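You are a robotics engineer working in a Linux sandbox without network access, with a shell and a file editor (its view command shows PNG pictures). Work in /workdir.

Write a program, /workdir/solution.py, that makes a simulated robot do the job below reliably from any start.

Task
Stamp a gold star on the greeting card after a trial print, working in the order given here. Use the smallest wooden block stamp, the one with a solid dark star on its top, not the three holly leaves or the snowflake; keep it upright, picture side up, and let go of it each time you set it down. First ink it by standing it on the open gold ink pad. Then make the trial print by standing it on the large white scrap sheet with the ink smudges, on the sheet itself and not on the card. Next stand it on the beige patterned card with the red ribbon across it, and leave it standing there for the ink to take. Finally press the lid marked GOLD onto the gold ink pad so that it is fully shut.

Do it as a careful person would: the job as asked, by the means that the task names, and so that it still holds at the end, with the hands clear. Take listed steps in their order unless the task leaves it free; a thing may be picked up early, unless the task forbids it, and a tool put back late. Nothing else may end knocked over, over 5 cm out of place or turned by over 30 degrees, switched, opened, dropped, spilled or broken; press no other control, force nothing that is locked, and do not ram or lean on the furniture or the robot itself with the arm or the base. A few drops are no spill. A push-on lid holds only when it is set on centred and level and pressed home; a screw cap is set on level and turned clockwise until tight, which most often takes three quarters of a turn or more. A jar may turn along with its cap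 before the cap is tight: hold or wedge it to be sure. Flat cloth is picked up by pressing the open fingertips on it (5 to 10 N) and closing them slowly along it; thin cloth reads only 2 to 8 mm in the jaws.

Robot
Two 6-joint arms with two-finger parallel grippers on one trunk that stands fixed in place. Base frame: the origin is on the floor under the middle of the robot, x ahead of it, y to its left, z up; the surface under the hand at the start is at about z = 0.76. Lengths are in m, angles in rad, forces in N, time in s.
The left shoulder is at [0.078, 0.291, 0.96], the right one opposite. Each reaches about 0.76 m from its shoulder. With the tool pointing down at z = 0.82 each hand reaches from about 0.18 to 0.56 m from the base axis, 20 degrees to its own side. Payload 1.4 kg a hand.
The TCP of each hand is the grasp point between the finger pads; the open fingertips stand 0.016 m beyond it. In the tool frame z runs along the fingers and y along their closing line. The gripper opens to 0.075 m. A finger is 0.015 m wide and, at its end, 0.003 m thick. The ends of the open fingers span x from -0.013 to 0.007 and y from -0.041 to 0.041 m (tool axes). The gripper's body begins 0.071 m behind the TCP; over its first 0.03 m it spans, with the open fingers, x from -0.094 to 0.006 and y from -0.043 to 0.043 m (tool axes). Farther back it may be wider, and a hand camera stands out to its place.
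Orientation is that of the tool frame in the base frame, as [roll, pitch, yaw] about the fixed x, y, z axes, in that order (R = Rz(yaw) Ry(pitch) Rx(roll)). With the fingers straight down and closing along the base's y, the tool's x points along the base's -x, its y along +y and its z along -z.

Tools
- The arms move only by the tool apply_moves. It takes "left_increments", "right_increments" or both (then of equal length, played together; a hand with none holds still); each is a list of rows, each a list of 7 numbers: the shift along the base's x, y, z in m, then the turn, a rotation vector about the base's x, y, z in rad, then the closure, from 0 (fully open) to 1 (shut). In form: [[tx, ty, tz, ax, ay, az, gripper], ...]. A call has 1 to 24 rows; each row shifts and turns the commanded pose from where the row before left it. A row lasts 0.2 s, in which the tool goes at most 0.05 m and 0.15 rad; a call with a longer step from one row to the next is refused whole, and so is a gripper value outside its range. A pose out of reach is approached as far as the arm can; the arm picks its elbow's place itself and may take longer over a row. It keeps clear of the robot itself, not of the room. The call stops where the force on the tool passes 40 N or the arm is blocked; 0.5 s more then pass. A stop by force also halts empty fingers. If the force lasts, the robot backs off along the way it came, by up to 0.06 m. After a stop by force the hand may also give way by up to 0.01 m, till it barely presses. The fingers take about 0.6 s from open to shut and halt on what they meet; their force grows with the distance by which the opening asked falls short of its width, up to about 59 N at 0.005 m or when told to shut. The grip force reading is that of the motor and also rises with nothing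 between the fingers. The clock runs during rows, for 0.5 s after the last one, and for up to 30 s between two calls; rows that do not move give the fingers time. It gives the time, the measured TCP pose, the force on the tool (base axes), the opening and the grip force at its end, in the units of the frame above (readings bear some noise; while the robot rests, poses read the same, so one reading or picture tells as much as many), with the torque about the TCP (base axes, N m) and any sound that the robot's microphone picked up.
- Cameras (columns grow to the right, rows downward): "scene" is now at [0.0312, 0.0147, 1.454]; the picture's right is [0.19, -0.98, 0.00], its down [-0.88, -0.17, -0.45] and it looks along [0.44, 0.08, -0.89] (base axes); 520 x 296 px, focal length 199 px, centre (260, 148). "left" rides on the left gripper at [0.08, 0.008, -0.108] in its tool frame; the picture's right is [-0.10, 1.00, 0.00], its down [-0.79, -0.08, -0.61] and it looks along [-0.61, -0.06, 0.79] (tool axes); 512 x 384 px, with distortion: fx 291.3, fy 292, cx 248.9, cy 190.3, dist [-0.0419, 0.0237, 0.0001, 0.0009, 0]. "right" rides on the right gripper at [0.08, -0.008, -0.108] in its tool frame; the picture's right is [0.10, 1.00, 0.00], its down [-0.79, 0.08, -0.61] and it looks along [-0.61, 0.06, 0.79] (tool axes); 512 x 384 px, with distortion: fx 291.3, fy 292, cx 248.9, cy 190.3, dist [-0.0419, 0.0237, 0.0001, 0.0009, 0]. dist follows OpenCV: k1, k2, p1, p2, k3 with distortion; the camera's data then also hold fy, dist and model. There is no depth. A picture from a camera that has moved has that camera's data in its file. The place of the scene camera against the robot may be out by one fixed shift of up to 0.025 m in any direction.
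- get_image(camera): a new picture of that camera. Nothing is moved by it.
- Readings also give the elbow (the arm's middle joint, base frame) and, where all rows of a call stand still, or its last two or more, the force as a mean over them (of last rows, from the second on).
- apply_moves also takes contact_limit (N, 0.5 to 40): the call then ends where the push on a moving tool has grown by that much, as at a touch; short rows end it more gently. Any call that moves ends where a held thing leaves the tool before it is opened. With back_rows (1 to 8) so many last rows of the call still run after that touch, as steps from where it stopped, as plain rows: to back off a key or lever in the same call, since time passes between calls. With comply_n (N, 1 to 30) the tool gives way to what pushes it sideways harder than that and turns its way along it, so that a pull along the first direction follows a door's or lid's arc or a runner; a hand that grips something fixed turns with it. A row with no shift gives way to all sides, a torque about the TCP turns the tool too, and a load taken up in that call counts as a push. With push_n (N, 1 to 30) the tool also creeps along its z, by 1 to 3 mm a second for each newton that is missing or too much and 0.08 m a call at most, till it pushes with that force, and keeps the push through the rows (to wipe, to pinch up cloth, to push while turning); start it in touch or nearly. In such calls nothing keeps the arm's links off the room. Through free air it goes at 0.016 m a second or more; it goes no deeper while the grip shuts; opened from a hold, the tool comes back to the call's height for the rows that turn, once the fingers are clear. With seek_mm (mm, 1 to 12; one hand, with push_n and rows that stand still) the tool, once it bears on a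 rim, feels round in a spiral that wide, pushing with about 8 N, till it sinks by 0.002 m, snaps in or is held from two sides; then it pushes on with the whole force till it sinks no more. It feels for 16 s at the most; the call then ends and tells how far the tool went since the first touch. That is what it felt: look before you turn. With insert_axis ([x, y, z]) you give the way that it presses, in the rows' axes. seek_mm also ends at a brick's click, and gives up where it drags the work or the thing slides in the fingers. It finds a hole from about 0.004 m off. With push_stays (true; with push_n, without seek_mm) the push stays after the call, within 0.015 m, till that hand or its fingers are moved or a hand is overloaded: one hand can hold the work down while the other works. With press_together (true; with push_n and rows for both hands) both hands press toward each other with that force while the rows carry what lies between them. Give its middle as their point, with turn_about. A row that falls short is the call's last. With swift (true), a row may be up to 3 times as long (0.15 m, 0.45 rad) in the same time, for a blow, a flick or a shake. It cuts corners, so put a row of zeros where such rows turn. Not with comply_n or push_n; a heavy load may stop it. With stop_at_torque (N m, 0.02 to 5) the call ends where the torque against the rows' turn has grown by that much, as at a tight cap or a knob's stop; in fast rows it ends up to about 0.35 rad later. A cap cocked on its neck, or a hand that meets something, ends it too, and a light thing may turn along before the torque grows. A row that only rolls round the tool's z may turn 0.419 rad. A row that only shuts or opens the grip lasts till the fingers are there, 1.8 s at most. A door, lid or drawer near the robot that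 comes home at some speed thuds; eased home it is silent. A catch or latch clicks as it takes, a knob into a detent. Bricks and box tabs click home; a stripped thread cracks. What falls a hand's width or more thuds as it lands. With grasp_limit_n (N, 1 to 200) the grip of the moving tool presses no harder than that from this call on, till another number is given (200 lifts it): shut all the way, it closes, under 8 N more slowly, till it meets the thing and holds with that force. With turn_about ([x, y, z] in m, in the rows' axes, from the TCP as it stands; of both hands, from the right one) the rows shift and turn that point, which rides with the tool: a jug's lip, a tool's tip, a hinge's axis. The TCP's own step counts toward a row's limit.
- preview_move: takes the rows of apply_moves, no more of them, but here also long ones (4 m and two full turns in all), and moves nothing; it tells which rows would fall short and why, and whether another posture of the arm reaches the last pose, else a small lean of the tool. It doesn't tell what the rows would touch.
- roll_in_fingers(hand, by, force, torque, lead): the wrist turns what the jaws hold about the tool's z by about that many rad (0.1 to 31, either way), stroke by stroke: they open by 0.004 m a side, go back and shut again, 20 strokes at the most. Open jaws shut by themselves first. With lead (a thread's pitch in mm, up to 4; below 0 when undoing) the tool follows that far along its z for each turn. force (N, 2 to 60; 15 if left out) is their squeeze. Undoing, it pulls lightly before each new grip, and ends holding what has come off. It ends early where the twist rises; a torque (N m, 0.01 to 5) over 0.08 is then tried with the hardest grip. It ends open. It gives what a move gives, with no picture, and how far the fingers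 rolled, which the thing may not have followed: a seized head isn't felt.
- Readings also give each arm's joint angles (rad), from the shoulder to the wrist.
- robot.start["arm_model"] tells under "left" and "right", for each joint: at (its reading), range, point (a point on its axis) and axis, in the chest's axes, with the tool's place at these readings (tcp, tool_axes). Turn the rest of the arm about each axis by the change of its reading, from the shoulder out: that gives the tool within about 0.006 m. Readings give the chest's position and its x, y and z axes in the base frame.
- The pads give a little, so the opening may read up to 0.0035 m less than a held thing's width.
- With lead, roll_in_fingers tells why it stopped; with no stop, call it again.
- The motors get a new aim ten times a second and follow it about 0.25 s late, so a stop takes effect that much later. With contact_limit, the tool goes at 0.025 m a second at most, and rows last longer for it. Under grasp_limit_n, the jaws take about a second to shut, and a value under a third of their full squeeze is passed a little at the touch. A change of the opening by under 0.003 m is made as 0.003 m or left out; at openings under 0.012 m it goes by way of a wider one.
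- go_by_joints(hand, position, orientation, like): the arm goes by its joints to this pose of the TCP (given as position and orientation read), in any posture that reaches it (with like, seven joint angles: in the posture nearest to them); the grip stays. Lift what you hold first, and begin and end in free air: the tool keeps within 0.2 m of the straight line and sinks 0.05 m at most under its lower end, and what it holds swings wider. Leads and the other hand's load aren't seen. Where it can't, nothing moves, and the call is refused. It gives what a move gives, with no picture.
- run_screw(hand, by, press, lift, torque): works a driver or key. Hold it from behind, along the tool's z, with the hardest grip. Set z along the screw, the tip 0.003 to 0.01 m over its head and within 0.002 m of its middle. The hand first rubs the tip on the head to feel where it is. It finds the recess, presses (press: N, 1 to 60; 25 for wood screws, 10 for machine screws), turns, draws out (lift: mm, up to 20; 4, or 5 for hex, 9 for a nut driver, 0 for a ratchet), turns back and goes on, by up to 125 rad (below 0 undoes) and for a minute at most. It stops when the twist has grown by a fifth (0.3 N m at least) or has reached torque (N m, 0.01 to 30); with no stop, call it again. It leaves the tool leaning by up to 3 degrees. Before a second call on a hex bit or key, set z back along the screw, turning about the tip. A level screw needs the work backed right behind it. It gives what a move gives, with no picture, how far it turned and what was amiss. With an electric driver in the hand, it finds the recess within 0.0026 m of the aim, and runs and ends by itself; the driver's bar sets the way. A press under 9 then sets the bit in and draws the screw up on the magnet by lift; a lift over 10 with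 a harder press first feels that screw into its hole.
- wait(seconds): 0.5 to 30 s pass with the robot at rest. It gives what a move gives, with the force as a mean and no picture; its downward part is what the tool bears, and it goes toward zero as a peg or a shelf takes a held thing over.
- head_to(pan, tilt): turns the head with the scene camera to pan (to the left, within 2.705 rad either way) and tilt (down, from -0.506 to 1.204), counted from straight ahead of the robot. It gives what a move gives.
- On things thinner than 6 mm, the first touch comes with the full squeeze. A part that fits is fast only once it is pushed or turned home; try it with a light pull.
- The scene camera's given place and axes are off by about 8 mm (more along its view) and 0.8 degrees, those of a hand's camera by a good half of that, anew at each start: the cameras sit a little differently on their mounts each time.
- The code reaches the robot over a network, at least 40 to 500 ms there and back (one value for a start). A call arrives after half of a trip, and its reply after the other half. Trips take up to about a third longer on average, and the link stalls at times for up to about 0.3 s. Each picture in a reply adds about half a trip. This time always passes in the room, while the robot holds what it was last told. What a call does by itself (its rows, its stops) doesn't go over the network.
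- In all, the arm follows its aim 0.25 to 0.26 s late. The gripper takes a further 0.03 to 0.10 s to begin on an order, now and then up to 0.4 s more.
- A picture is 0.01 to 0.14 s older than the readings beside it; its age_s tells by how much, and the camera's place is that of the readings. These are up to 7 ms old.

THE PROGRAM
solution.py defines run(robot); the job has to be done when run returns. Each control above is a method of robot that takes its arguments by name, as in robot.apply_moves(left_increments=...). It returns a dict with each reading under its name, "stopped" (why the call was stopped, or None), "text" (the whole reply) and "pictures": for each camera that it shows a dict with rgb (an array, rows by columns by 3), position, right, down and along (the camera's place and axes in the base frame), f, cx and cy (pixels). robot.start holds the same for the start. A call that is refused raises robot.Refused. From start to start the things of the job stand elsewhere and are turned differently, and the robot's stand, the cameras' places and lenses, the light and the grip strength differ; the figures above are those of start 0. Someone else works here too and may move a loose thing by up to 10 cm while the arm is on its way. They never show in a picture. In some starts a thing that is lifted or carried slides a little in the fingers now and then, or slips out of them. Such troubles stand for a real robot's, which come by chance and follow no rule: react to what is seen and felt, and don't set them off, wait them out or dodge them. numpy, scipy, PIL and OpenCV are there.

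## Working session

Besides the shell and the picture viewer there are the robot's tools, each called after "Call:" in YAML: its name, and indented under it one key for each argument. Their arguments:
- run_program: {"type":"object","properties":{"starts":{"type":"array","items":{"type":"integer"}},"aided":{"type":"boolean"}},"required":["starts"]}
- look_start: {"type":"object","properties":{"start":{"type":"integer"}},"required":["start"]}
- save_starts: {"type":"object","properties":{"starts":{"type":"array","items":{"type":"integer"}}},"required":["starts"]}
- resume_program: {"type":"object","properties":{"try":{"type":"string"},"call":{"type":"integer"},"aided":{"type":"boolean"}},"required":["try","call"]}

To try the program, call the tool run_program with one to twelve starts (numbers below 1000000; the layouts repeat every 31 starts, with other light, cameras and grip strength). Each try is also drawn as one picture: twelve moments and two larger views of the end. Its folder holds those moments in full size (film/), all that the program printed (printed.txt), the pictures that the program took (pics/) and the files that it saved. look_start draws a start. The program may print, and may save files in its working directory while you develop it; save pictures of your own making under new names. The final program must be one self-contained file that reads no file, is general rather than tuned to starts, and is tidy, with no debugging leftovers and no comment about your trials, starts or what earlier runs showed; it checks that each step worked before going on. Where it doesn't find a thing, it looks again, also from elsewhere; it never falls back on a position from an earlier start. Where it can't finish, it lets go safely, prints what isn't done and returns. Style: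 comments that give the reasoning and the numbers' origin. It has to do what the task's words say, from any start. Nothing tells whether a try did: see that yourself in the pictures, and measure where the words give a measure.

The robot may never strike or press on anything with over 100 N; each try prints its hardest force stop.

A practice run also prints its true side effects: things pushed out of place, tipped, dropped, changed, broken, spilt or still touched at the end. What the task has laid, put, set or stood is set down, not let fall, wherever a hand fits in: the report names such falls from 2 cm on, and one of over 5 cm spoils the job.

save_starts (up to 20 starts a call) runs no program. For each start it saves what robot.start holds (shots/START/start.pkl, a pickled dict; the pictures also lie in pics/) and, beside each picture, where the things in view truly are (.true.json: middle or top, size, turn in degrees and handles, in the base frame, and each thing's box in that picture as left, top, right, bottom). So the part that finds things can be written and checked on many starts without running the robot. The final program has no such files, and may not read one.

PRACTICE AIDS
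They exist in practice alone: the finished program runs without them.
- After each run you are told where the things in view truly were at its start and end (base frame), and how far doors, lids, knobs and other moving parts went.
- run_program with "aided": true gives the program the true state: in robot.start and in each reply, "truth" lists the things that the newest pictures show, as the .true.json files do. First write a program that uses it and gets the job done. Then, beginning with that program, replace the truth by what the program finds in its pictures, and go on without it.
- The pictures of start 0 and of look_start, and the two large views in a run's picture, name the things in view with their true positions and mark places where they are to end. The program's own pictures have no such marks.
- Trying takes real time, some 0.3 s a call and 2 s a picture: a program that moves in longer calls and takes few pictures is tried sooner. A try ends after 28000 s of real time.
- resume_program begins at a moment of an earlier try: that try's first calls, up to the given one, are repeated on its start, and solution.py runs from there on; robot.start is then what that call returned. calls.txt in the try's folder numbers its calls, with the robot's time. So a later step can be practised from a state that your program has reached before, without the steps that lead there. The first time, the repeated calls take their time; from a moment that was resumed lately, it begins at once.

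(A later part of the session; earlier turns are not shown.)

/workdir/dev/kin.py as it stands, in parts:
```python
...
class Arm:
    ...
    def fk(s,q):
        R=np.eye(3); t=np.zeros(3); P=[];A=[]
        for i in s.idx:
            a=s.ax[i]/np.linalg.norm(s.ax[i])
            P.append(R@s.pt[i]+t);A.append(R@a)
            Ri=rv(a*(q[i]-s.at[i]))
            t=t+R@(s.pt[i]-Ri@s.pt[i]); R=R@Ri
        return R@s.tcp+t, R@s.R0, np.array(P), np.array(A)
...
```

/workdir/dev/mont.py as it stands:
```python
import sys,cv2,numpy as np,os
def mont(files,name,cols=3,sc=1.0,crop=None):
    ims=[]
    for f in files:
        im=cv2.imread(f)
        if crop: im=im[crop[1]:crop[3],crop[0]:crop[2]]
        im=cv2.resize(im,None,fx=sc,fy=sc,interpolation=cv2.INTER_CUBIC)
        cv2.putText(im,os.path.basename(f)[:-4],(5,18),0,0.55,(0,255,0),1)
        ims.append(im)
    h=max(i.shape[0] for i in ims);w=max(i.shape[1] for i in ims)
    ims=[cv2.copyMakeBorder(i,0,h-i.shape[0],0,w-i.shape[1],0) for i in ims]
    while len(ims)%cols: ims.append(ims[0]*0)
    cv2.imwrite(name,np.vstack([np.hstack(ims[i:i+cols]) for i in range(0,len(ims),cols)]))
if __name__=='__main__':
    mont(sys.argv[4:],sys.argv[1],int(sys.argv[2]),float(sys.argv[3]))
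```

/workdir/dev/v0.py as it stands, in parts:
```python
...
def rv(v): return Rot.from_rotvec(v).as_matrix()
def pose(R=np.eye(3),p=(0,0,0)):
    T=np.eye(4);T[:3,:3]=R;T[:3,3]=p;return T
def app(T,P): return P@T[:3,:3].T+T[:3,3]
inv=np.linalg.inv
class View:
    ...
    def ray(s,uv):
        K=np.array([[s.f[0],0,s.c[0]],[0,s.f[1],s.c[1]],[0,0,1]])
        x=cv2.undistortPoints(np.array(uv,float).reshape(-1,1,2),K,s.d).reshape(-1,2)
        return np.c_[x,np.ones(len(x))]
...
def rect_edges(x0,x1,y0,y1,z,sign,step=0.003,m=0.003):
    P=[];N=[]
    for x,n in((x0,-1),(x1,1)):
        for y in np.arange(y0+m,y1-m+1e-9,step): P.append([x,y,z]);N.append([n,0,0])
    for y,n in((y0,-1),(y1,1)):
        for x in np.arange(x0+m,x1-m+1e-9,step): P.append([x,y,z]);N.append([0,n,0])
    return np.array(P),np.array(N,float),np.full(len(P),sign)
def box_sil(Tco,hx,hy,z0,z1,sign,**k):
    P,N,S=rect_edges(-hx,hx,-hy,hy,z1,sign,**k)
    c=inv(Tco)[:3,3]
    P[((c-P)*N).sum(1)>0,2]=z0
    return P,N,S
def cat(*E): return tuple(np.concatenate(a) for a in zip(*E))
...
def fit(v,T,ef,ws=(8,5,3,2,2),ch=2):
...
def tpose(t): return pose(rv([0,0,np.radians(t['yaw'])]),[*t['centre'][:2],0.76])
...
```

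Call:
run_program:
  starts: [0,1,2,4,5,8,15,19]
  aided: true

```text
start 0: the program ran to its end; ended at 43 s after 38 calls; force stops 0; side effects: none; picture: runs/005_start0/film.png
truly, at the start (base frame, m): star stamp middle [0.544, -0.174, 0.772], turned -86.0 degrees; gold ink pad middle [0.462, -0.063, 0.768], turned 97.0 degrees; scrap card sheet middle [0.404, 0.146, 0.76], turned 88.0 degrees; acetate card front middle [0.405, 0.181, 0.761], turned 43.0 degrees; brown ink pad lid middle [0.35, -0.415, 0.773], turned 178.0 degrees; brown ink pad middle [0.35, -0.415, 0.768], turned 178.0 degrees; embossing machine crank middle [0.525, -0.456, 0.906], turned to 0.0 degrees (shut 0.0, open 360.0); embossing machine roller middle [0.525, -0.595, 0.824], turned to 0.0 degrees (shut 0.0, open 360.0); embossing machine middle [0.525, -0.595, 0.849], turned 90.0 degrees; red ink pad lid middle [0.335, -0.32, 0.773], turned 92.0 degrees; red ink pad middle [0.335, -0.32, 0.768], turned 92.0 degrees; navy eraser block middle [0.357, 0.37, 0.77], turned 76.0 degrees; white foam tape roll middle [0.386, 0.381, 0.782], turned 77.0 degrees; gold ink pad lid middle [0.37, -0.07, 0.766], turned 90.0 degrees; gold border sticker middle [0.547, 0.184, 0.761], turned 108.0 degrees; grey sanding block middle [0.469, 0.37, 0.78], turned 78.0 degrees
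truly, at the end (base frame, m): star stamp middle [0.544, -0.174, 0.772], turned -86.0 degrees; gold ink pad middle [0.462, -0.063, 0.768], turned 97.0 degrees; scrap card sheet middle [0.404, 0.146, 0.76], turned 88.0 degrees; acetate card front middle [0.405, 0.181, 0.761], turned 43.0 degrees; red ink pad lid middle [0.335, -0.32, 0.773], turned 92.0 degrees; red ink pad middle [0.335, -0.32, 0.768], turned 92.0 degrees; navy eraser block middle [0.357, 0.37, 0.77], turned 76.0 degrees; white foam tape roll middle [0.386, 0.381, 0.782], turned 77.0 degrees; brown ink pad lid middle [0.35, -0.415, 0.773], turned 178.0 degrees; brown ink pad middle [0.35, -0.415, 0.768], turned 178.0 degrees; gold ink pad lid middle [0.37, -0.07, 0.766], turned 90.0 degrees; clear plastic tray middle [0.43, 0.387, 0.775], turned 76.0 degrees; black foam stamping mat middle [0.445, 0.385, 0.77], turned 77.0 degrees; grey sanding block middle [0.469, 0.37, 0.78], turned 78.0 degrees; embossing machine crank middle [0.525, -0.456, 0.906], turned to 0.0 degrees (shut 0.0, open 360.0); stamping platform lid middle [0.57, -0.29, 0.78], turned to -0.2 degrees (shut 0.0, open 115.0)
truly, parts that move: embossing machine crank turns from 0 (shut) to 360 (open) degrees: 0 at the start, 0 to 0 on the way, 0 at the end; embossing machine roller turns from 0 (shut) to 360 (open) degrees: 0 at the start, 0 to 0 on the way, 0 at the end; seal press lever turns from 24 (shut) to 0 (open) degrees: 24 at the start, 24 to 24 on the way, 24 at the end; stamping platform lid turns from 0 (shut) to 115 (open) degrees: -0.2 at the start, -0.2 to -0.2 on the way, -0.2 at the end

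start 1: the program ran to its end; ended at 36 s after 38 calls; force stops 0; side effects: none; picture: runs/005_start1/film.png
truly, at the start (base frame, m): star stamp middle [0.374, -0.236, 0.772], turned -67.0 degrees; gold ink pad middle [0.496, -0.112, 0.768], turned 23.0 degrees; scrap card sheet middle [0.404, 0.096, 0.76], turned 88.0 degrees; acetate card front middle [0.405, 0.131, 0.761], turned 43.0 degrees; gold ink pad lid middle [0.37, -0.12, 0.766], turned 90.0 degrees; red ink pad lid middle [0.335, -0.37, 0.773], turned 92.0 degrees; red ink pad middle [0.335, -0.37, 0.768], turned 92.0 degrees; brown ink pad lid middle [0.35, -0.465, 0.773], turned 178.0 degrees; navy eraser block middle [0.357, 0.32, 0.77], turned 76.0 degrees; brown ink pad middle [0.35, -0.465, 0.768], turned 178.0 degrees; white foam tape roll middle [0.386, 0.331, 0.782], turned 77.0 degrees; stamping platform lid middle [0.57, -0.34, 0.78], turned to -0.2 degrees (shut 0.0, open 115.0); stamping platform middle [0.57, -0.34, 0.772], turned 90.0 degrees; greeting cling stamp middle [0.575, -0.34, 0.775], turned 90.0 degrees; gold border sticker middle [0.547, 0.134, 0.761], turned 108.0 degrees; grey sanding block middle [0.469, 0.32, 0.78], turned 78.0 degrees
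truly, at the end (base frame, m): star stamp middle [0.374, -0.236, 0.772], turned -67.0 degrees; gold ink pad middle [0.496, -0.112, 0.768], turned 23.0 degrees; scrap card sheet middle [0.404, 0.096, 0.76], turned 88.0 degrees; acetate card front middle [0.405, 0.131, 0.761], turned 43.0 degrees; red ink pad lid middle [0.335, -0.37, 0.773], turned 92.0 degrees; navy eraser block middle [0.357, 0.32, 0.77], turned 76.0 degrees; white foam tape roll middle [0.386, 0.331, 0.782], turned 77.0 degrees; red ink pad middle [0.335, -0.37, 0.768], turned 92.0 degrees; gold ink pad lid middle [0.37, -0.12, 0.766], turned 90.0 degrees; clear plastic tray middle [0.43, 0.337, 0.775], turned 76.0 degrees; black foam stamping mat middle [0.445, 0.335, 0.77], turned 77.0 degrees; grey sanding block middle [0.469, 0.32, 0.78], turned 78.0 degrees; brown ink pad lid middle [0.35, -0.465, 0.773], turned 178.0 degrees; brown ink pad middle [0.35, -0.465, 0.768], turned 178.0 degrees; seal press lever middle [0.398, 0.555, 0.83], turned to 24.0 degrees (shut 24.0, open 0.0); seal press middle [0.402, 0.555, 0.777], turned 90.0 degrees
truly, parts that move: stamping platform lid turns from 0 (shut) to 115 (open) degrees: -0.2 at the start, -0.2 to -0.2 on the way, -0.2 at the end; seal press lever turns from 24 (shut) to 0 (open) degrees: 24 at the start, 24 to 24 on the way, 24 at the end; embossing machine crank turns from 0 (shut) to 360 (open) degrees: 0 at the start, 0 to 0 on the way, 0 at the end

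start 2: the program ran to its end; ended at 40 s after 38 calls; force stops 0; side effects: none; picture: runs/005_start2/film.png
truly, at the start (base frame, m): star stamp middle [0.437, -0.154, 0.772], turned -39.0 degrees; gold ink pad middle [0.552, -0.104, 0.768], turned 63.0 degrees; scrap card sheet middle [0.454, 0.146, 0.76], turned 88.0 degrees; acetate card front middle [0.455, 0.181, 0.761], turned 43.0 degrees; gold ink pad lid middle [0.42, -0.07, 0.766], turned 90.0 degrees; red ink pad lid middle [0.385, -0.32, 0.773], turned 92.0 degrees; red ink pad middle [0.385, -0.32, 0.768], turned 92.0 degrees; navy eraser block middle [0.407, 0.37, 0.77], turned 76.0 degrees; white foam tape roll middle [0.436, 0.381, 0.782], turned 77.0 degrees; brown ink pad lid middle [0.4, -0.415, 0.773], turned 178.0 degrees; brown ink pad middle [0.4, -0.415, 0.768], turned 178.0 degrees; gold border sticker middle [0.597, 0.184, 0.761], turned 108.0 degrees; grey sanding block middle [0.519, 0.37, 0.78], turned 78.0 degrees; gem sticker sheet middle [0.615, 0.188, 0.76], turned 108.0 degrees; clear plastic tray middle [0.48, 0.387, 0.775], turned 76.0 degrees; black foam stamping mat middle [0.495, 0.385, 0.77], turned 77.0 degrees
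truly, at the end (base frame, m): star stamp middle [0.437, -0.154, 0.772], turned -39.0 degrees; gold ink pad middle [0.552, -0.104, 0.768], turned 63.0 degrees; scrap card sheet middle [0.454, 0.146, 0.76], turned 88.0 degrees; acetate card front middle [0.455, 0.181, 0.761], turned 43.0 degrees; red ink pad lid middle [0.385, -0.32, 0.773], turned 92.0 degrees; red ink pad middle [0.385, -0.32, 0.768], turned 92.0 degrees; navy eraser block middle [0.407, 0.37, 0.77], turned 76.0 degrees; white foam tape roll middle [0.436, 0.381, 0.782], turned 77.0 degrees; brown ink pad lid middle [0.4, -0.415, 0.773], turned 178.0 degrees; brown ink pad middle [0.4, -0.415, 0.768], turned 178.0 degrees; gold ink pad lid middle [0.42, -0.07, 0.766], turned 90.0 degrees; clear plastic tray middle [0.48, 0.387, 0.775], turned 76.0 degrees; black foam stamping mat middle [0.495, 0.385, 0.77], turned 77.0 degrees; grey sanding block middle [0.519, 0.37, 0.78], turned 78.0 degrees; embossing machine crank middle [0.575, -0.456, 0.906], turned to 0.0 degrees (shut 0.0, open 360.0); stamping platform lid middle [0.62, -0.29, 0.78], turned to -0.2 degrees (shut 0.0, open 115.0)
truly, parts that move: stamping platform lid turns from 0 (shut) to 115 (open) degrees: -0.2 at the start, -0.2 to -0.2 on the way, -0.2 at the end; seal press lever turns from 24 (shut) to 0 (open) degrees: 24 at the start, 24 to 24 on the way, 24 at the end; embossing machine crank turns from 0 (shut) to 360 (open) degrees: 0 at the start, 0 to 0 on the way, 0 at the end

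start 4: the program ran to its end; ended at 40 s after 38 calls; force stops 0; side effects: none; picture: runs/005_start4/film.png
truly, at the start (base frame, m): star stamp middle [0.445, -0.174, 0.772], turned 105.0 degrees; gold ink pad middle [0.495, -0.075, 0.768], turned -13.0 degrees; scrap card sheet middle [0.404, 0.146, 0.76], turned 88.0 degrees; acetate card front middle [0.405, 0.182, 0.761], turned 43.0 degrees; gold ink pad lid middle [0.37, -0.07, 0.766], turned 90.0 degrees; red ink pad lid middle [0.335, -0.32, 0.773], turned 92.0 degrees; red ink pad middle [0.335, -0.32, 0.768], turned 92.0 degrees; brown ink pad lid middle [0.35, -0.415, 0.773], turned 178.0 degrees; brown ink pad middle [0.35, -0.415, 0.768], turned 178.0 degrees; navy eraser block middle [0.357, 0.37, 0.77], turned 76.0 degrees; stamping platform lid middle [0.571, -0.29, 0.78], turned to -0.2 degrees (shut 0.0, open 115.0); white foam tape roll middle [0.386, 0.381, 0.782], turned 77.0 degrees; snowflake stamp middle [0.615, -0.15, 0.772], turned 102.0 degrees; greeting cling stamp middle [0.575, -0.29, 0.775], turned 90.0 degrees; stamping platform middle [0.57, -0.29, 0.772], turned 90.0 degrees; gold border sticker middle [0.547, 0.184, 0.761], turned 108.0 degrees
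truly, at the end (base frame, m): star stamp middle [0.445, -0.174, 0.772], turned 105.0 degrees; gold ink pad middle [0.495, -0.075, 0.768], turned -13.0 degrees; scrap card sheet middle [0.404, 0.146, 0.76], turned 88.0 degrees; acetate card front middle [0.405, 0.182, 0.761], turned 43.0 degrees; red ink pad lid middle [0.335, -0.32, 0.773], turned 92.0 degrees; red ink pad middle [0.335, -0.32, 0.768], turned 92.0 degrees; white foam tape roll middle [0.386, 0.381, 0.782], turned 77.0 degrees; brown ink pad lid middle [0.35, -0.415, 0.773], turned 178.0 degrees; brown ink pad middle [0.35, -0.415, 0.768], turned 178.0 degrees; clear plastic tray middle [0.429, 0.388, 0.775], turned 76.0 degrees; gold ink pad lid middle [0.37, -0.07, 0.766], turned 90.0 degrees; black foam stamping mat middle [0.444, 0.385, 0.77], turned 77.0 degrees; grey sanding block middle [0.469, 0.37, 0.78], turned 78.0 degrees; embossing machine crank middle [0.525, -0.456, 0.906], turned to 0.0 degrees (shut 0.0, open 360.0); seal press lever middle [0.398, 0.605, 0.83], turned to 24.0 degrees (shut 24.0, open 0.0); stamping platform lid middle [0.571, -0.29, 0.78], turned to -0.2 degrees (shut 0.0, open 115.0)
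truly, parts that move: stamping platform lid turns from 0 (shut) to 115 (open) degrees: -0.2 at the start, -0.2 to -0.2 on the way, -0.2 at the end; seal press lever turns from 24 (shut) to 0 (open) degrees: 24 at the start, 24 to 24 on the way, 24 at the end; embossing machine crank turns from 0 (shut) to 360 (open) degrees: 0 at the start, 0 to 0 on the way, 0 at the end

start 5: the program ran to its end; ended at 40 s after 38 calls; force stops 0; side effects: none; picture: runs/005_start5/film.png
truly, at the start (base frame, m): star stamp middle [0.338, -0.103, 0.772], turned -77.0 degrees; gold ink pad middle [0.441, -0.052, 0.768], turned -113.0 degrees; scrap card sheet middle [0.354, 0.196, 0.76], turned 88.0 degrees; acetate card front middle [0.355, 0.231, 0.761], turned 43.0 degrees; gold ink pad lid middle [0.32, -0.02, 0.766], turned 90.0 degrees; red ink pad lid middle [0.285, -0.27, 0.773], turned 92.0 degrees; red ink pad middle [0.285, -0.27, 0.768], turned 92.0 degrees; stamping platform lid middle [0.52, -0.24, 0.78], turned to -0.2 degrees (shut 0.0, open 115.0); snowflake stamp middle [0.565, -0.1, 0.772], turned 102.0 degrees; greeting cling stamp middle [0.525, -0.24, 0.775], turned 90.0 degrees; stamping platform middle [0.52, -0.24, 0.772], turned 90.0 degrees; square stamp block middle [0.56, -0.015, 0.766], turned 81.0 degrees; brown ink pad lid middle [0.3, -0.365, 0.773], turned 178.0 degrees; brown ink pad middle [0.3, -0.365, 0.768], turned 178.0 degrees; holly stamp middle [0.54, 0.08, 0.772], turned 90.0 degrees; gold border sticker middle [0.497, 0.234, 0.761], turned 108.0 degrees
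truly, at the end (base frame, m): star stamp middle [0.338, -0.103, 0.772], turned -77.0 degrees; gold ink pad middle [0.441, -0.052, 0.768], turned -113.0 degrees; scrap card sheet middle [0.354, 0.196, 0.76], turned 88.0 degrees; acetate card front middle [0.355, 0.231, 0.761], turned 43.0 degrees; red ink pad lid middle [0.285, -0.27, 0.773], turned 92.0 degrees; red ink pad middle [0.285, -0.27, 0.768], turned 92.0 degrees; brown ink pad lid middle [0.3, -0.365, 0.773], turned 178.0 degrees; brown ink pad middle [0.3, -0.365, 0.768], turned 178.0 degrees; navy eraser block middle [0.307, 0.42, 0.77], turned 76.0 degrees; white foam tape roll middle [0.336, 0.431, 0.782], turned 77.0 degrees; clear plastic tray middle [0.38, 0.437, 0.775], turned 76.0 degrees; black foam stamping mat middle [0.395, 0.435, 0.77], turned 77.0 degrees; grey sanding block middle [0.419, 0.42, 0.78], turned 78.0 degrees; stamping platform lid middle [0.52, -0.24, 0.78], turned to -0.2 degrees (shut 0.0, open 115.0); gold ink pad lid middle [0.32, -0.02, 0.766], turned 90.0 degrees; greeting cling stamp middle [0.525, -0.24, 0.775], turned 90.0 degrees
truly, parts that move: stamping platform lid turns from 0 (shut) to 115 (open) degrees: -0.2 at the start, -0.2 to -0.2 on the way, -0.2 at the end; embossing machine crank turns from 0 (shut) to 360 (open) degrees: 0 at the start, 0 to 0 on the way, 0 at the end

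start 8: the program ran to its end; ended at 38 s after 38 calls; force stops 0; side effects: none; picture: runs/005_start8/film.png
truly, at the start (base frame, m): star stamp middle [0.603, -0.165, 0.772], turned -88.0 degrees; gold ink pad middle [0.52, -0.062, 0.768], turned 93.0 degrees; scrap card sheet middle [0.454, 0.146, 0.76], turned 88.0 degrees; acetate card front middle [0.455, 0.181, 0.761], turned 43.0 degrees; gold ink pad lid middle [0.42, -0.07, 0.766], turned 90.0 degrees; red ink pad lid middle [0.385, -0.32, 0.773], turned 92.0 degrees; red ink pad middle [0.385, -0.32, 0.768], turned 92.0 degrees; navy eraser block middle [0.407, 0.37, 0.77], turned 76.0 degrees; white foam tape roll middle [0.436, 0.381, 0.782], turned 77.0 degrees; clear plastic tray middle [0.48, 0.387, 0.775], turned 76.0 degrees; brown ink pad lid middle [0.4, -0.415, 0.773], turned 178.0 degrees; grey sanding block middle [0.519, 0.37, 0.78], turned 78.0 degrees; gold border sticker middle [0.597, 0.184, 0.761], turned 108.0 degrees; black foam stamping mat middle [0.495, 0.385, 0.77], turned 77.0 degrees; brown ink pad middle [0.4, -0.415, 0.768], turned 178.0 degrees; gem sticker sheet middle [0.615, 0.188, 0.76], turned 108.0 degrees
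truly, at the end (base frame, m): star stamp middle [0.603, -0.165, 0.772], turned -88.0 degrees; gold ink pad middle [0.52, -0.062, 0.768], turned 93.0 degrees; scrap card sheet middle [0.454, 0.146, 0.76], turned 88.0 degrees; acetate card front middle [0.455, 0.181, 0.761], turned 43.0 degrees; red ink pad lid middle [0.385, -0.32, 0.773], turned 92.0 degrees; red ink pad middle [0.385, -0.32, 0.768], turned 92.0 degrees; navy eraser block middle [0.407, 0.37, 0.77], turned 76.0 degrees; white foam tape roll middle [0.436, 0.381, 0.782], turned 77.0 degrees; brown ink pad lid middle [0.4, -0.415, 0.773], turned 178.0 degrees; brown ink pad middle [0.4, -0.415, 0.768], turned 178.0 degrees; gold ink pad lid middle [0.42, -0.07, 0.766], turned 90.0 degrees; clear plastic tray middle [0.48, 0.387, 0.775], turned 76.0 degrees; black foam stamping mat middle [0.495, 0.385, 0.77], turned 77.0 degrees; grey sanding block middle [0.519, 0.37, 0.78], turned 78.0 degrees; embossing machine crank middle [0.575, -0.456, 0.906], turned to 0.0 degrees (shut 0.0, open 360.0); stamping platform lid middle [0.62, -0.29, 0.78], turned to -0.2 degrees (shut 0.0, open 115.0)
truly, parts that move: seal press lever turns from 24 (shut) to 0 (open) degrees: 24 at the start, 24 to 24 on the way, 24 at the end; stamping platform lid turns from 0 (shut) to 115 (open) degrees: -0.2 at the start, -0.2 to -0.2 on the way, -0.2 at the end; embossing machine crank turns from 0 (shut) to 360 (open) degrees: 0 at the start, 0 to 0 on the way, 0 at the end

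start 15: the program ran to its end; ended at 49 s after 38 calls; force stops 0; side effects: none; picture: runs/005_start15/film.png
truly, at the start (base frame, m): star stamp middle [0.577, -0.158, 0.772], turned -114.0 degrees; gold ink pad middle [0.557, -0.079, 0.768], turned -3.0 degrees; scrap card sheet middle [0.454, 0.146, 0.76], turned 88.0 degrees; acetate card front middle [0.455, 0.181, 0.761], turned 43.0 degrees; brown ink pad lid middle [0.4, -0.415, 0.773], turned 178.0 degrees; brown ink pad middle [0.4, -0.415, 0.768], turned 178.0 degrees; embossing machine crank middle [0.575, -0.456, 0.906], turned to 0.0 degrees (shut 0.0, open 360.0); red ink pad lid middle [0.385, -0.32, 0.773], turned 92.0 degrees; red ink pad middle [0.385, -0.32, 0.768], turned 92.0 degrees; embossing machine roller middle [0.575, -0.595, 0.824], turned to 0.0 degrees (shut 0.0, open 360.0); embossing machine middle [0.575, -0.595, 0.849], turned 90.0 degrees; navy eraser block middle [0.407, 0.37, 0.77], turned 76.0 degrees; white foam tape roll middle [0.436, 0.381, 0.782], turned 77.0 degrees; gold ink pad lid middle [0.42, -0.07, 0.766], turned 90.0 degrees; clear plastic tray middle [0.48, 0.387, 0.775], turned 76.0 degrees; grey sanding block middle [0.519, 0.37, 0.78], turned 78.0 degrees
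truly, at the end (base frame, m): star stamp middle [0.577, -0.158, 0.772], turned -114.0 degrees; gold ink pad middle [0.557, -0.079, 0.768], turned -3.0 degrees; scrap card sheet middle [0.454, 0.146, 0.76], turned 88.0 degrees; acetate card front middle [0.455, 0.181, 0.761], turned 43.0 degrees; red ink pad lid middle [0.385, -0.32, 0.773], turned 92.0 degrees; red ink pad middle [0.385, -0.32, 0.768], turned 92.0 degrees; white foam tape roll middle [0.436, 0.381, 0.782], turned 77.0 degrees; brown ink pad lid middle [0.4, -0.415, 0.773], turned 178.0 degrees; brown ink pad middle [0.4, -0.415, 0.768], turned 178.0 degrees; gold ink pad lid middle [0.42, -0.07, 0.766], turned 90.0 degrees; clear plastic tray middle [0.48, 0.387, 0.775], turned 76.0 degrees; black foam stamping mat middle [0.495, 0.385, 0.77], turned 77.0 degrees; grey sanding block middle [0.519, 0.37, 0.78], turned 78.0 degrees; embossing machine crank middle [0.575, -0.456, 0.906], turned to 0.0 degrees (shut 0.0, open 360.0); seal press lever middle [0.448, 0.605, 0.83], turned to 24.0 degrees (shut 24.0, open 0.0); stamping platform lid middle [0.62, -0.29, 0.78], turned to -0.2 degrees (shut 0.0, open 115.0)
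truly, parts that move: embossing machine crank turns from 0 (shut) to 360 (open) degrees: 0 at the start, 0 to 0 on the way, 0 at the end; embossing machine roller turns from 0 (shut) to 360 (open) degrees: 0 at the start, 0 to 0 on the way, 0 at the end; seal press lever turns from 24 (shut) to 0 (open) degrees: 24 at the start, 24 to 24 on the way, 24 at the end; stamping platform lid turns from 0 (shut) to 115 (open) degrees: -0.2 at the start, -0.2 to -0.2 on the way, -0.2 at the end

start 19: the program ran to its end; ended at 38 s after 38 calls; force stops 0; side effects: none; picture: runs/005_start19/film.png
truly, at the start (base frame, m): star stamp middle [0.331, -0.117, 0.772], turned 58.0 degrees; gold ink pad middle [0.422, -0.089, 0.768], turned 8.0 degrees; scrap card sheet middle [0.354, 0.196, 0.76], turned 88.0 degrees; acetate card front middle [0.355, 0.232, 0.761], turned 43.0 degrees; gold ink pad lid middle [0.32, -0.02, 0.766], turned 90.0 degrees; gold border sticker middle [0.497, 0.234, 0.761], turned 108.0 degrees; red ink pad lid middle [0.285, -0.27, 0.773], turned 92.0 degrees; red ink pad middle [0.285, -0.27, 0.768], turned 92.0 degrees; gem sticker sheet middle [0.515, 0.238, 0.76], turned 108.0 degrees; holly stamp middle [0.54, 0.08, 0.772], turned 90.0 degrees; pearl sticker sheet middle [0.5, 0.308, 0.76], turned 80.0 degrees; navy eraser block middle [0.307, 0.42, 0.77], turned 76.0 degrees; white foam tape roll middle [0.336, 0.431, 0.782], turned 77.0 degrees; grey sanding block middle [0.419, 0.42, 0.78], turned 78.0 degrees; square stamp block middle [0.56, -0.015, 0.766], turned 81.0 degrees; brown ink pad lid middle [0.3, -0.365, 0.773], turned 178.0 degrees
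truly, at the end (base frame, m): star stamp middle [0.331, -0.117, 0.772], turned 58.0 degrees; gold ink pad middle [0.422, -0.089, 0.768], turned 8.0 degrees; scrap card sheet middle [0.354, 0.196, 0.76], turned 88.0 degrees; acetate card front middle [0.355, 0.232, 0.761], turned 43.0 degrees; red ink pad lid middle [0.285, -0.27, 0.773], turned 92.0 degrees; red ink pad middle [0.285, -0.27, 0.768], turned 92.0 degrees; brown ink pad lid middle [0.3, -0.365, 0.773], turned 178.0 degrees; brown ink pad middle [0.3, -0.365, 0.768], turned 178.0 degrees; navy eraser block middle [0.307, 0.42, 0.77], turned 76.0 degrees; white foam tape roll middle [0.336, 0.431, 0.782], turned 77.0 degrees; clear plastic tray middle [0.379, 0.438, 0.775], turned 76.0 degrees; black foam stamping mat middle [0.394, 0.435, 0.77], turned 77.0 degrees; grey sanding block middle [0.419, 0.42, 0.78], turned 78.0 degrees; stamping platform lid middle [0.521, -0.24, 0.78], turned to -0.2 degrees (shut 0.0, open 115.0); gold ink pad lid middle [0.32, -0.02, 0.766], turned 90.0 degrees; greeting cling stamp middle [0.525, -0.24, 0.775], turned 90.0 degrees
truly, parts that move: stamping platform lid turns from 0 (shut) to 115 (open) degrees: -0.2 at the start, -0.2 to -0.2 on the way, -0.2 at the end; embossing machine crank turns from 0 (shut) to 360 (open) degrees: 0 at the start, 0 to 0 on the way, 0 at the end
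```

```bash
cd /workdir; cat > /tmp/d.py <<'E'
import sys; sys.path.insert(0,'dev')
from v0 import *
from kin import Arm
np.set_printoptions(precision=1,suppress=True,linewidth=170)
OUT={}
for s in [0,1,2,4,5,8,15,19]:
    L=pickle.load(open(f'runs/005_start{s}/log.pkl','rb'))
    T={}
    for r in L:
        for t in r.get('truth',[]): T[t['name']]=t
    pics=[];last=None
    for r in L[1:]:
        if 'right_position' in r: last=r
        if r['pictures']:
            h=list(r['pictures'])[0];pics.append((View(r['pictures'][h]),last,h))
    def ef(Tc):
        E=[]
        for n,h in[('gold ink pad lid',(.048,.034,0,.012)),('gold ink pad',(.048,.034,0.001,.0065)),('scrap card sheet',(.1395,.108,0,0))]:
            To=tpose(T[n]);P,N,S=box_sil(Tc@To,*h,1);E.append((app(To,P),N@To[:3,:3].T,S))
        for n,h in[('gold ink pad',(.04,.026,.012,.0155)),('acetate card front',(.059,.061,.001,.001))]:
            To=tpose(T[n]);P,N,S=box_sil(Tc@To,*h,-1);E.append((app(To,P),N@To[:3,:3].T,S))
        To=tpose(T['gold ink pad lid']);P,N,S=rect_edges(-.042,-.02,-.028,.028,.012,-1);E.append((app(To,P),N@To[:3,:3].T,S))
        P,N,S=cat(*E);Pc=app(Tc,P);k=(Pc[:,2]>0.03)&(np.abs(Pc[:,:2]/Pc[:,2:]).max(1)<1)
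        return P[k],N[k],S[k]
    OUT[s]=[]
    rng=np.random.default_rng(0);prev={}
    for k,(v,r,h) in enumerate(pics):
        best=None
        for tr in range(14):
            D0=pose(rv(rng.normal(0,0.04,3)),rng.normal(0,0.005,3)) if tr else prev.get(h,np.eye(4))
            try: Tc,res,sd=fit(v,inv(v.T@D0),ef,ws=(25,15,10,6,4,3,2,2))
            except Exception as e: continue
            sc=(np.abs(res)<0.7).sum()
            if best is None or sc>best[0]: best=(sc,Tc,res,sd)
            if tr>=3 and sc>0.9*best[0] and sc>0.85*len(res) and sc>150: break
        sc,Tc,res,sd=best;prev[h]=inv(v.T)@inv(Tc)
        Tt=pose(Rot.from_euler('xyz',r[h+'_orientation']).as_matrix(),r[h+'_position'])
        D=inv(Tt)@inv(Tc)@inv(v.T)@Tt
        OUT[s].append(dict(pic=v.p,r=r,h=h,Tc=Tc,sc=sc,n=len(res),sd=sd,T=T,start={k:L[0][k] for k in ['arm_model','chest position']}))
        if s in(0,1,2): print(s,h[0],k,sc,len(res),'err',D[:3,3]*1000,np.degrees(Rot.from_matrix(D[:3,:3]).as_rotvec()),np.array(r[h+'_joint angles']))
pickle.dump(OUT,open('dev/set1.pkl','wb'))
E
time python3 /tmp/d.py
```

```text
0 l 0 423 481 err [-3.8 -3.2 -0.1] [ 0.4 -1.5  1.9] [-0.1 -0.1  0.   1.9  1.4  1.6 -0.1]
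0 r 1 346 395 err [-1.5 -3.7 -1.3] [1.2 1.4 0.6] [0.4 0.3 0.  1.5 1.4 1.5 0.4]
0 r 2 440 497 err [ 1.8 -2.3 -0.7] [1.8 1.4 0.1] [0.4 0.6 0.  1.1 1.4 1.6 0.4]
0 r 3 531 639 err [ 0.6 -7.8  4.5] [1.6 2.  0.1] [0.8 0.8 0.  0.8 1.5 1.6 0.3]
0 r 4 0 0 err [ 0.6 -7.8  4.5] [1.6 2.  0.1] [0.2 1.1 0.  0.6 1.3 1.7 0.5]
0 r 5 39 43 err [ 106.1 -196.6 -239.4] [-9.7 -5.  -2. ] [0.2 1.1 0.  0.8 1.1 1.7 0.5]
0 r 6 307 345 err [ 3.8 -6.9  2.9] [ 1.6  2.  -0.2] [0.5 0.9 0.  1.  1.1 1.6 0.2]
0 r 7 543 596 err [ 9.6 -1.7  2.8] [-2.2  1.4  0.2] [ 0.6  0.9  0.   0.9  1.3  1.6 -1.1]
0 r 8 399 471 err [10.2 -1.5  2.4] [-2.2  1.6  0.1] [ 0.6  1.   0.   1.   1.1  1.6 -1.1]
0 r 9 488 549 err [ 9.7 -2.9  2.6] [-1.5  2.   0.2] [ 0.7  0.6  0.   1.5  1.1  1.6 -0.8]
0 r 10 394 474 err [10.7 -3.2  1.7] [-1.6  2.   0.1] [ 0.7  0.7  0.   1.6  0.9  1.6 -0.8]
0 r 11 361 465 err [  2.4 -12.8   5.6] [1.4 2.2 0.1] [0.9 1.  0.  0.8 1.3 1.6 0.3]
0 r 12 324 366 err [ 3.   0.8 -3.1] [0.9 1.4 0.1] [ 0.2 -0.   0.   1.8  1.3  1.6  0.2]
0 l 13 321 388 err [-6.2 -2.4  1.6] [ 1.  -0.7  1.8] [0.7 0.6 0.  1.4 1.2 1.6 0.3]
0 l 14 258 290 err [-7.  -4.1  3.3] [ 1.3 -0.7  2.3] [0.7 0.7 0.  1.5 0.9 1.6 0.3]
0 l 15 307 376 err [-3.7 -2.8  1.5] [ 1.1 -1.   1.7] [0.3 0.6 0.  1.5 1.1 1.6 0.3]
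0 l 16 320 384 err [-9.4  0.5  1.1] [ 0.1 -0.7  1.7] [ 0.4  0.6  0.   1.6  0.9  1.6 -0.7]
0 l 17 218 236 err [-9.5 -0.6  2. ] [-0.7 -0.4  2.2] [ 0.9  0.9  0.   0.9  1.2  1.5 -0.7]
1 l 0 379 403 err [ 5.9 -1.5 -0.6] [0.8 0.  1.5] [-0.1 -0.1  0.   1.9  1.4  1.6 -0.1]
1 r 1 445 517 err [ 4.4 -2.8  1.2] [ 1.1 -1.2  2.8] [0.4 0.3 0.  1.5 1.4 1.5 0.4]
1 r 2 414 510 err [ 6.2 -0.3  0. ] [ 1.5 -0.6  2.6] [0.4 0.6 0.  1.2 1.4 1.6 0.4]
1 r 3 455 572 err [ 5.1 -1.5  2.7] [ 1.7 -0.3  2.5] [0.8 0.8 0.  0.8 1.5 1.6 0.3]
1 r 4 369 407 err [ 8.3 -2.  -1.3] [1.1 0.6 2.6] [ 0.3  0.4  0.   1.8  1.   1.6 -0.6]
1 r 5 309 352 err [ 9.  -2.6 -2.4] [1.1 0.6 2.6] [ 0.3  0.4  0.   1.9  0.8  1.6 -0.7]
1 r 6 254 286 err [ 7.2 -2.9 -1.8] [ 1.8 -0.1  2.5] [0.4 0.9 0.  0.9 1.1 1.6 0.1]
1 r 7 256 305 err [ 7.8 -4.  -1.9] [ 1.8 -0.   2.6] [0.4 0.9 0.  1.  1.1 1.6 0. ]
1 r 8 212 252 err [ 6.8 -4.7 -1.1] [ 1.5 -0.1  2.6] [0.4 1.2 0.  0.6 1.3 1.6 0. ]
1 r 9 455 494 err [ 9.7 -2.  -0.9] [1.  1.3 2.7] [ 0.6  0.5  0.   1.7  1.   1.6 -0.9]
1 r 10 382 449 err [10.5 -1.8 -1.6] [1.  1.2 2.7] [ 0.6  0.6  0.   1.7  0.8  1.6 -0.9]
1 r 11 350 438 err [ 6.  -5.7  2.2] [ 1.6 -0.1  2.6] [0.8 0.8 0.  1.2 1.1 1.6 0.2]
1 r 12 324 369 err [ 5.1 -1.   1.2] [ 1.1 -0.5  2.6] [ 0.2 -0.   0.   1.8  1.3  1.6  0.2]
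1 l 13 351 425 err [3.6 5.8 3.5] [0.4 0.9 1.5] [0.8 0.7 0.  1.1 1.3 1.6 0.3]
1 l 14 241 288 err [5.4 6.4 4.6] [0.6 0.7 1.3] [ 0.8  0.8  0.   1.3  1.1  1.6 -0. ]
1 l 15 304 396 err [5.6 3.6 3.2] [0.4 0.6 1.5] [0.4 0.6 0.  1.3 1.2 1.6 0.4]
1 l 16 199 224 err [4.5 2.6 1.4] [-0.2  1.2  1.6] [0.4 0.7 0.  1.5 0.9 1.6 0.7]
1 l 17 179 195 err [9.5 5.6 3.5] [1.  0.7 1.5] [ 0.9  1.   0.   0.8  1.1  1.4 -0.6]
2 l 0 322 388 err [-3.1  4.7  0.9] [-3.9 -3.7  4.5] [-0.1 -0.1  0.   1.9  1.4  1.6 -0.1]
2 r 1 352 415 err [ 1.9 -2.5 -6.4] [2.4 2.5 3.4] [0.4 0.3 0.  1.5 1.4 1.5 0.4]
2 r 2 463 532 err [ 2.3 -2.5 -2.6] [2.4 2.7 2.9] [0.4 0.6 0.  1.2 1.4 1.6 0.4]
2 r 3 526 582 err [ 4.3 -9.5 -0.5] [2.4 3.  2.8] [0.8 0.8 0.  0.8 1.5 1.6 0.3]
2 r 4 329 391 err [ 6.1 -2.9 -3.6] [1.  3.5 2.8] [0.4 0.7 0.  1.2 1.2 1.6 0. ]
2 r 5 273 316 err [ 7.2 -3.4 -5.6] [1.4 3.5 2.8] [0.4 0.8 0.  1.3 1.  1.6 0. ]
2 r 6 221 247 err [10.7 -3.4 -0.9] [1.8 3.4 2.6] [0.4 1.  0.  0.8 1.  1.6 0.1]
2 r 7 463 520 err [14.7  2.2 -1.2] [-1.6  3.6  3.5] [ 0.4  1.   0.   0.8  1.1  1.3 -0.7]
2 r 8 393 464 err [14.9  1.6 -2. ] [-1.6  3.6  3.5] [ 0.4  1.   0.   0.9  1.   1.3 -0.7]
2 r 9 357 406 err [16.6 -0.3 -2.6] [-2.2  3.1  2.8] [ 0.6  0.8  0.   1.2  1.2  1.6 -0.9]
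2 r 10 293 308 err [17.2 -0.1 -3. ] [-2.5  3.2  2.8] [ 0.7  0.8  0.   1.3  1.   1.6 -0.9]
2 r 11 363 445 err [  9.2 -12.1   0.7] [1.8 3.7 2.5] [0.8 1.  0.  0.9 1.1 1.6 0.2]
2 r 12 276 292 err [ 3.8  2.3 -3.5] [1.6 3.1 2.9] [ 0.2 -0.   0.   1.8  1.3  1.6  0.2]
2 l 13 288 344 err [-6.  -6.9 -0.4] [-3.1 -4.7  4.4] [0.6 0.8 0.  1.  1.3 1.6 0.2]
2 l 14 306 371 err [-0.2 -7.4  0.1] [-0.  -5.6  4.8] [0.6 0.8 0.  1.3 1.  1.6 0.7]
2 l 15 240 307 err [-4.9 -8.2  0.3] [-3.5 -4.3  4.3] [0.3 0.8 0.  1.1 1.3 1.6 0.3]
2 l 16 184 223 err [-2.7 -7.2  0.2] [-2.  -5.   4.5] [0.2 0.8 0.  1.3 1.  1.6 0.5]
2 l 17 156 157 err [-15.5  -0.8  -0.9] [-4.5 -0.4  5.6] [ 0.8  0.9  0.   0.9  1.1  1.3 -0.8]
real	7m1.309s
user	6m34.679s
sys	0m4.163s
```

```bash
cd /workdir; cat > /tmp/e.py <<'E'
import sys; sys.path.insert(0,'dev')
from v0 import *
from kin import Arm
from scipy.optimize import least_squares
np.set_printoptions(precision=1,suppress=True,linewidth=170)
OUT=pickle.load(open('dev/set1.pkl','rb'))
def prep(o):
    h=o['h'];arm=Arm(o['start']['arm_model'][h],np.array(o['start']['chest position']))
    q=np.array(o['r'][h+'_joint angles']);p,R,P,A=arm.fk(q)
    Tt=pose(Rot.from_euler('xyz',o['r'][h+'_orientation']).as_matrix(),o['r'][h+'_position'])
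    v=View(o['pic']);D=inv(Tt)@inv(o['Tc'])@inv(v.T)@Tt
    e=np.r_[D[:3,3]*1000,np.degrees(Rot.from_matrix(D[:3,:3]).as_rotvec())]
    J=np.vstack([R.T@np.cross(A,p-P).T*1000*np.pi/180,R.T@A.T])
    tau=np.cross((P[3]+p)/2-P,[0,0,-1]); tau=(tau*A).sum(1)
    return e,J,tau,np.linalg.norm(p-Tt[:3,3])*1000
W=np.array([1,1,1,4,4,4])
for s,L in OUT.items():
  for h in ['right','left']:
    D=[prep(o) for o in L if o['h']==h and o['sc']>180 and o['sc']>0.7*o['n']]
    A=np.vstack([np.c_[J,np.eye(6),J*tau[None,:]][:,[*range(12),13,14]]*W[:,None] for e,J,tau,_ in D]);b=np.concatenate([e*W for e,*_ in D])
    pr=1/np.array([2]*6+[3]*3+[.5]*3+[3,3])
    x=np.linalg.lstsq(np.vstack([A,np.diag(pr)]),np.r_[b,np.zeros(14)],rcond=None)[0]
    r=(b-A@x).reshape(-1,6)/W
    print(s,h[0],len(D),'dq',x[:6],'mount',x[6:12],'sag',x[12:],'res',r.std(0),'fk',max(d[3] for d in D).round(1))
# friction band
for s in [0,1,2]:
    L=pickle.load(open(f'runs/005_start{s}/log.pkl','rb'))
    arm=Arm(L[0]['arm_model']['right'],np.array(L[0]['chest position']));pq=None
    for r in L:
        if r.get('hand')=='right':
            q=np.array(r['right_joint angles']);p,R,P,A=arm.fk(q)
            J=np.vstack([np.cross(A,p-P).T,A.T]);Rm=Rot.from_euler('xyz',r['right_orientation']).as_matrix()
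            e=np.linalg.solve(J,np.r_[r['cmd'][0]-r['right_position'],Rot.from_matrix(r['cmd'][1]@Rm.T).as_rotvec()])
            if pq is not None and s<2: print(s,'lag mrad',e*1000,'moved',(q-pq)[arm.idx]*1000)
            pq=q
E
python3 /tmp/e.py
```

```text
0 r 10 dq [-0.7  2.1 -1.3  2.3  0.8 -0.6] mount [ 2.2  1.2 -2.8 -0.2 -0.1 -0.1] sag [ 0.2 -4. ] res [1.5 2.6 1.4 0.3 0.2 0.1] fk 0.7
0 l 6 dq [ 0.4 -1.7  0.1 -0.4 -0.3 -1.4] mount [-2.8 -0.8  5.8  0.3  0.4  0.1] sag [ 2.8 -1.9] res [1.1 1.  1.1 0.3 0.1 0.2] fk 0.5
1 r 12 dq [-0.  -0.1 -0.3 -0.2  1.5  2.4] mount [ 6.8 -0.6 -0.6  0.1 -0.   0.2] sag [0.1 1.7] res [0.7 1.3 1.4 0.2 0.2 0.1] fk 0.6
1 l 5 dq [-1.1 -0.1 -0.4  0.5 -1.2 -2.4] mount [ 5.2 -1.4  0.8 -0.5 -0.2  0.2] sag [ 2.  -0.2] res [1.1 1.4 0.6 0.1 0.2 0.1] fk 0.7
2 r 12 dq [-0.9  3.1 -4.7  5.   1.4  1.9] mount [ 2.8  4.5  0.6 -0.4  0.3  0. ] sag [-2.   2.4] res [1.6 2.9 1.9 0.3 0.2 0.1] fk 0.6
2 l 5 dq [ 2.4 -2.5  1.4 -3.2  4.1 -2. ] mount [ 1.6 -1.4  0.4  0.4 -0.5  0.2] sag [2.7 0.5] res [0.8 0.9 0.5 0.4 0.2 0.2] fk 1.2
4 r 11 dq [-2.4  1.4 -0.3  1.8 -3.9  0.7] mount [-2.4  0.1 -5.4 -0.5  0.2  0. ] sag [-0.2 -3.7] res [2.1 1.6 1.4 0.2 0.3 0.2] fk 1.1
4 l 6 dq [-2.9  1.2 -1.2  2.3 -0.2 -4.9] mount [-0.7 -6.2  2.  -0.6  0.9  0.4] sag [1.1 3.4] res [1.5 4.  2.1 0.4 0.3 0.1] fk 0.7
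5 r 11 dq [-0.8  2.5 -1.2  2.3  0.8 -0. ] mount [ 5.9  5.4 -9.2  0.   0.3 -0.1] sag [-1.7 -2.2] res [1.6 2.1 1.3 0.3 0.3 0.2] fk 0.8
5 l 5 dq [ 0.4  0.2 -1.4  0.3  0.   1.6] mount [-3.8 -3.5  6.2 -0.  -0.4 -0. ] sag [-0.3  0.7] res [0.7 0.9 0.7 0.1 0.  0.1] fk 0.6
8 r 10 dq [ 1.1 -0.5 -0.5 -0.7  2.3 -1.5] mount [ 3.5  2.4 -0.4 -0.4  0.1 -0.1] sag [0.6 2.7] res [1.2 1.6 0.9 0.3 0.3 0.2] fk 0.8
8 l 5 dq [-0.4  0.2 -0.4  0.8  1.6 -2.2] mount [-0.9 -5.8  2.5 -0.4  0.7  0.3] sag [ 0.8 -0.8] res [1.2 2.8 0.8 0.3 0.2 0.1] fk 0.6
15 r 10 dq [-1.2  3.1 -7.   5.6 -0.1 -3.1] mount [-2.9  1.5  5.5 -1.2  0.1 -0.2] sag [-0.5 10.1] res [3.1 4.  3.6 0.7 0.7 0.2] fk 0.8
15 l 4 dq [-2.5  2.5 -2.3  4.5  0.3 -0.3] mount [-6.  -8.1  3.4 -0.5  1.7  0.2] sag [-1.9 -1. ] res [2.5 6.2 2.  0.6 0.8 0.1] fk 0.9
19 r 12 dq [ 0.2  0.9 -1.3  0.7  1.4 -4. ] mount [-7.2  5.   4.5  0.6 -0.2 -0.4] sag [ 0.1 -0.7] res [1.5 1.9 1.4 0.3 0.3 0.1] fk 0.6
19 l 5 dq [-1.3  0.1  0.1 -0.1  0.3 -1.7] mount [-2.5 -3.7  1.9 -0.4 -0.4  0.2] sag [0.9 0.2] res [0.7 2.  0.9 0.3 0.3 0.1] fk 0.6
0 lag mrad [  4.2  15.7 -18.2  11.8  -5.2   7.1] moved [1134.   30.   89.   46.  -82. 1123.]
0 lag mrad [ -0.1  10.5 -10.5   5.1   6.   -0.7] moved [  -3.  291. -394.  -49.   65.    3.]
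0 lag mrad [ 2.2  6.6  3.2 18.1  6.5 -9.2] moved [ 393.  206. -356.  127.   -2.  -94.]
0 lag mrad [ 0.6 -2.6 12.2  1.1  7.1  6.5] moved [-594.  250. -154. -230.   92.  204.]
0 lag mrad [  0.3 -21.8   0.1  -3.2   6.3   4.3] moved [   0.   14.  184. -159.    0.    0.]
0 lag mrad [  1.7 -18.8   1.5   6.9  -7.1  -4.1] moved [ 285. -220.  200.  -17.  -40. -321.]
0 lag mrad [  0.2  -4.7  27.6  -7.9   3.1 -10.3] moved [   92.    91.  -122.   174.   -49. -1293.]
0 lag mrad [ -0.8   5.4  16.5 -10.5   2.8 -11.2] moved [   0.   19.  117. -133.    0.    0.]
0 lag mrad [  0.5 -16.4   1.4   2.4   1.7   2.3] moved [ 107. -344.  457.  -87.    2.  216.]
0 lag mrad [ -0.9  22.5 -11.4   4.7   2.    0.8] moved [   3.   30.  110. -167.    0.    4.]
0 lag mrad [ 2.8 11.   3.1 -0.3  5.3  3.4] moved [ 134.  385. -778.  392.   -3. 1106.]
0 lag mrad [  4.6 -12.    1.3  14.6  -6.4   1.1] moved [ -677. -1040.  1035.    14.    10.   -75.]
1 lag mrad [  2.   18.8 -15.7   8.7  -4.4   2.7] moved [ 148.  295. -236.   92.  -65.  145.]
1 lag mrad [ -1.1  13.  -12.4  -1.5   7.7   0.5] moved [  -5.  288. -384.  -49.   63.    0.]
1 lag mrad [  3.4  14.2 -17.    7.1   3.3  -5. ] moved [ 393.  201. -337.  131.    5.  -98.]
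1 lag mrad [  0.6 -11.5   6.6  -2.9  -1.3  -7.1] moved [-549. -400.  983. -569.    6. -989.]
1 lag mrad [-0.7 12.4  4.8 -6.4 -2.6 -4.4] moved [   2.   44.   78. -139.    0.   -2.]
1 lag mrad [ 2.7 10.8 -5.2  5.3  3.1  3.4] moved [ 115.  428. -930.  326.   14.  750.]
1 lag mrad [  3.1   6.7  15.7 -10.9  -1.1  -7.6] moved [  2.   8.  49. -59. -14. -87.]
1 lag mrad [  2.6  22.1 -27.3  20.1  -1.8  -6.2] moved [   2.  301. -382.  253.    0.    0.]
1 lag mrad [ 3.5 -7.2 -0.2 -0.5  2.1 -7.7] moved [ 218. -685. 1043. -335.   -4. -949.]
1 lag mrad [ 2.1 14.3  0.  -3.3  0.5 -8.2] moved [   0.   56.   93. -170.    0.    0.]
1 lag mrad [  1.9  13.9 -12.3   3.6   0.6   3.5] moved [ 169.  280. -553.  281.    2. 1127.]
1 lag mrad [ 2.  -9.5  3.4  2.9 -1.   0.4] moved [-607. -836.  640.  206.    2.   -2.]
```

```bash
cd /workdir
cat > /tmp/f.py <<'E'
import sys; sys.path.insert(0,'dev')
from v0 import *
np.set_printoptions(precision=2,suppress=True,linewidth=170)
acc={}
for h in ['right','left']:
    tips=[];ims=[]
    for s in range(31):
        d=pickle.load(open(f'shots/{s}/start.pkl','rb'));p=d['pictures'][h]
        g=cv2.GaussianBlur(p['rgb'].astype(np.float32).max(2),(0,0),0.7)
        m=cv2.resize(g,None,fx=4,fy=4,interpolation=cv2.INTER_CUBIC)<68
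        m=cv2.morphologyEx(m.astype(np.uint8),cv2.MORPH_OPEN,np.ones((5,5)))
        n,lab=cv2.connectedComponents(m);t=[]
        for x0,x1,sx in[(140,210,150),(295,365,350)]:
            k=lab==lab[240*4,sx*4];k[:120*4]=0;k[:,:x0*4]=0;k[:,x1*4:]=0
            y,x=np.nonzero(k);y0=y.min();t+=[(x[y<y0+8].mean()+.5)/4-.5,y0/4-.5]
        tips.append(t);ims.append(g)
    tips=np.array(tips);med=np.median(tips,0);ok=(np.abs(tips-med).max(1)<22)&(np.abs(tips[:,3]-tips[:,1]-np.median(tips[:,3]-tips[:,1]))<4)
    print(h,ok.sum(),tips[ok].mean(0),tips[ok].std(0),(tips[ok,2:]-tips[ok,:2]).std(0))
    m=tips[ok].mean(0);A=[]
    for t,g in zip(tips[ok],np.array(ims)[ok]):
        z=(t[2]-t[0]+1j*(t[3]-t[1]))/(m[2]-m[0]+1j*(m[3]-m[1]));o=t[0]+1j*t[1]-z*(m[0]+1j*m[1])
        A.append(cv2.warpAffine(g,np.array([[z.real,-z.imag,o.real],[z.imag,z.real,o.imag]]),(512,384),flags=cv2.WARP_INVERSE_MAP|cv2.INTER_CUBIC))
    acc[h]=np.median(A,0)
    p=pickle.load(open(f'shots/0/start.pkl','rb'))['pictures'][h];v=View(p)
    sg=1 if h=='right' else -1
    M=pose(Rot.from_matrix(np.array([[0.0972*sg,0.9953,0],[-0.7873,0.077*sg,-0.6117],[-0.6088,0.0595*sg,0.791]]).T).as_matrix(),[0.0797,-0.0078*sg,-0.1082])
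    r=v.ray(m.reshape(2,2))@M[:3,:3].T;r/=r[:,2:]
    dz=0.078/(r[1,1]-r[0,1]);print(M[:3,3]*1000+r*dz*1000)
pickle.dump(acc,open('dev/fingers.pkl','wb'))
im=np.vstack([acc[h][135:235,120:380] for h in acc]);im=cv2.resize(np.clip(im*1.6,0,255).astype(np.uint8),None,fx=6,fy=6,interpolation=cv2.INTER_CUBIC)
b=np.hstack([cv2.resize(np.clip(acc[h]*2,0,255).astype(np.uint8),(780,585)) for h in acc])
cv2.imwrite('view/a.png',np.vstack([im,b]))
E
python3 /tmp/f.py
```

```text
right 29 [170.43 147.82 329.05 160.87] [6.03 5.85 5.62 5.88] [5.44 0.93]
[[  6.98 -38.71  14.89]
 [  7.19  39.29  14.89]]
left 24 [169.24 161.31 329.39 147.3 ] [4.23 5.75 5.3  5.8 ] [6.48 1.35]
[[  7.66 -38.71  13.68]
 [  7.88  39.29  13.68]]
```

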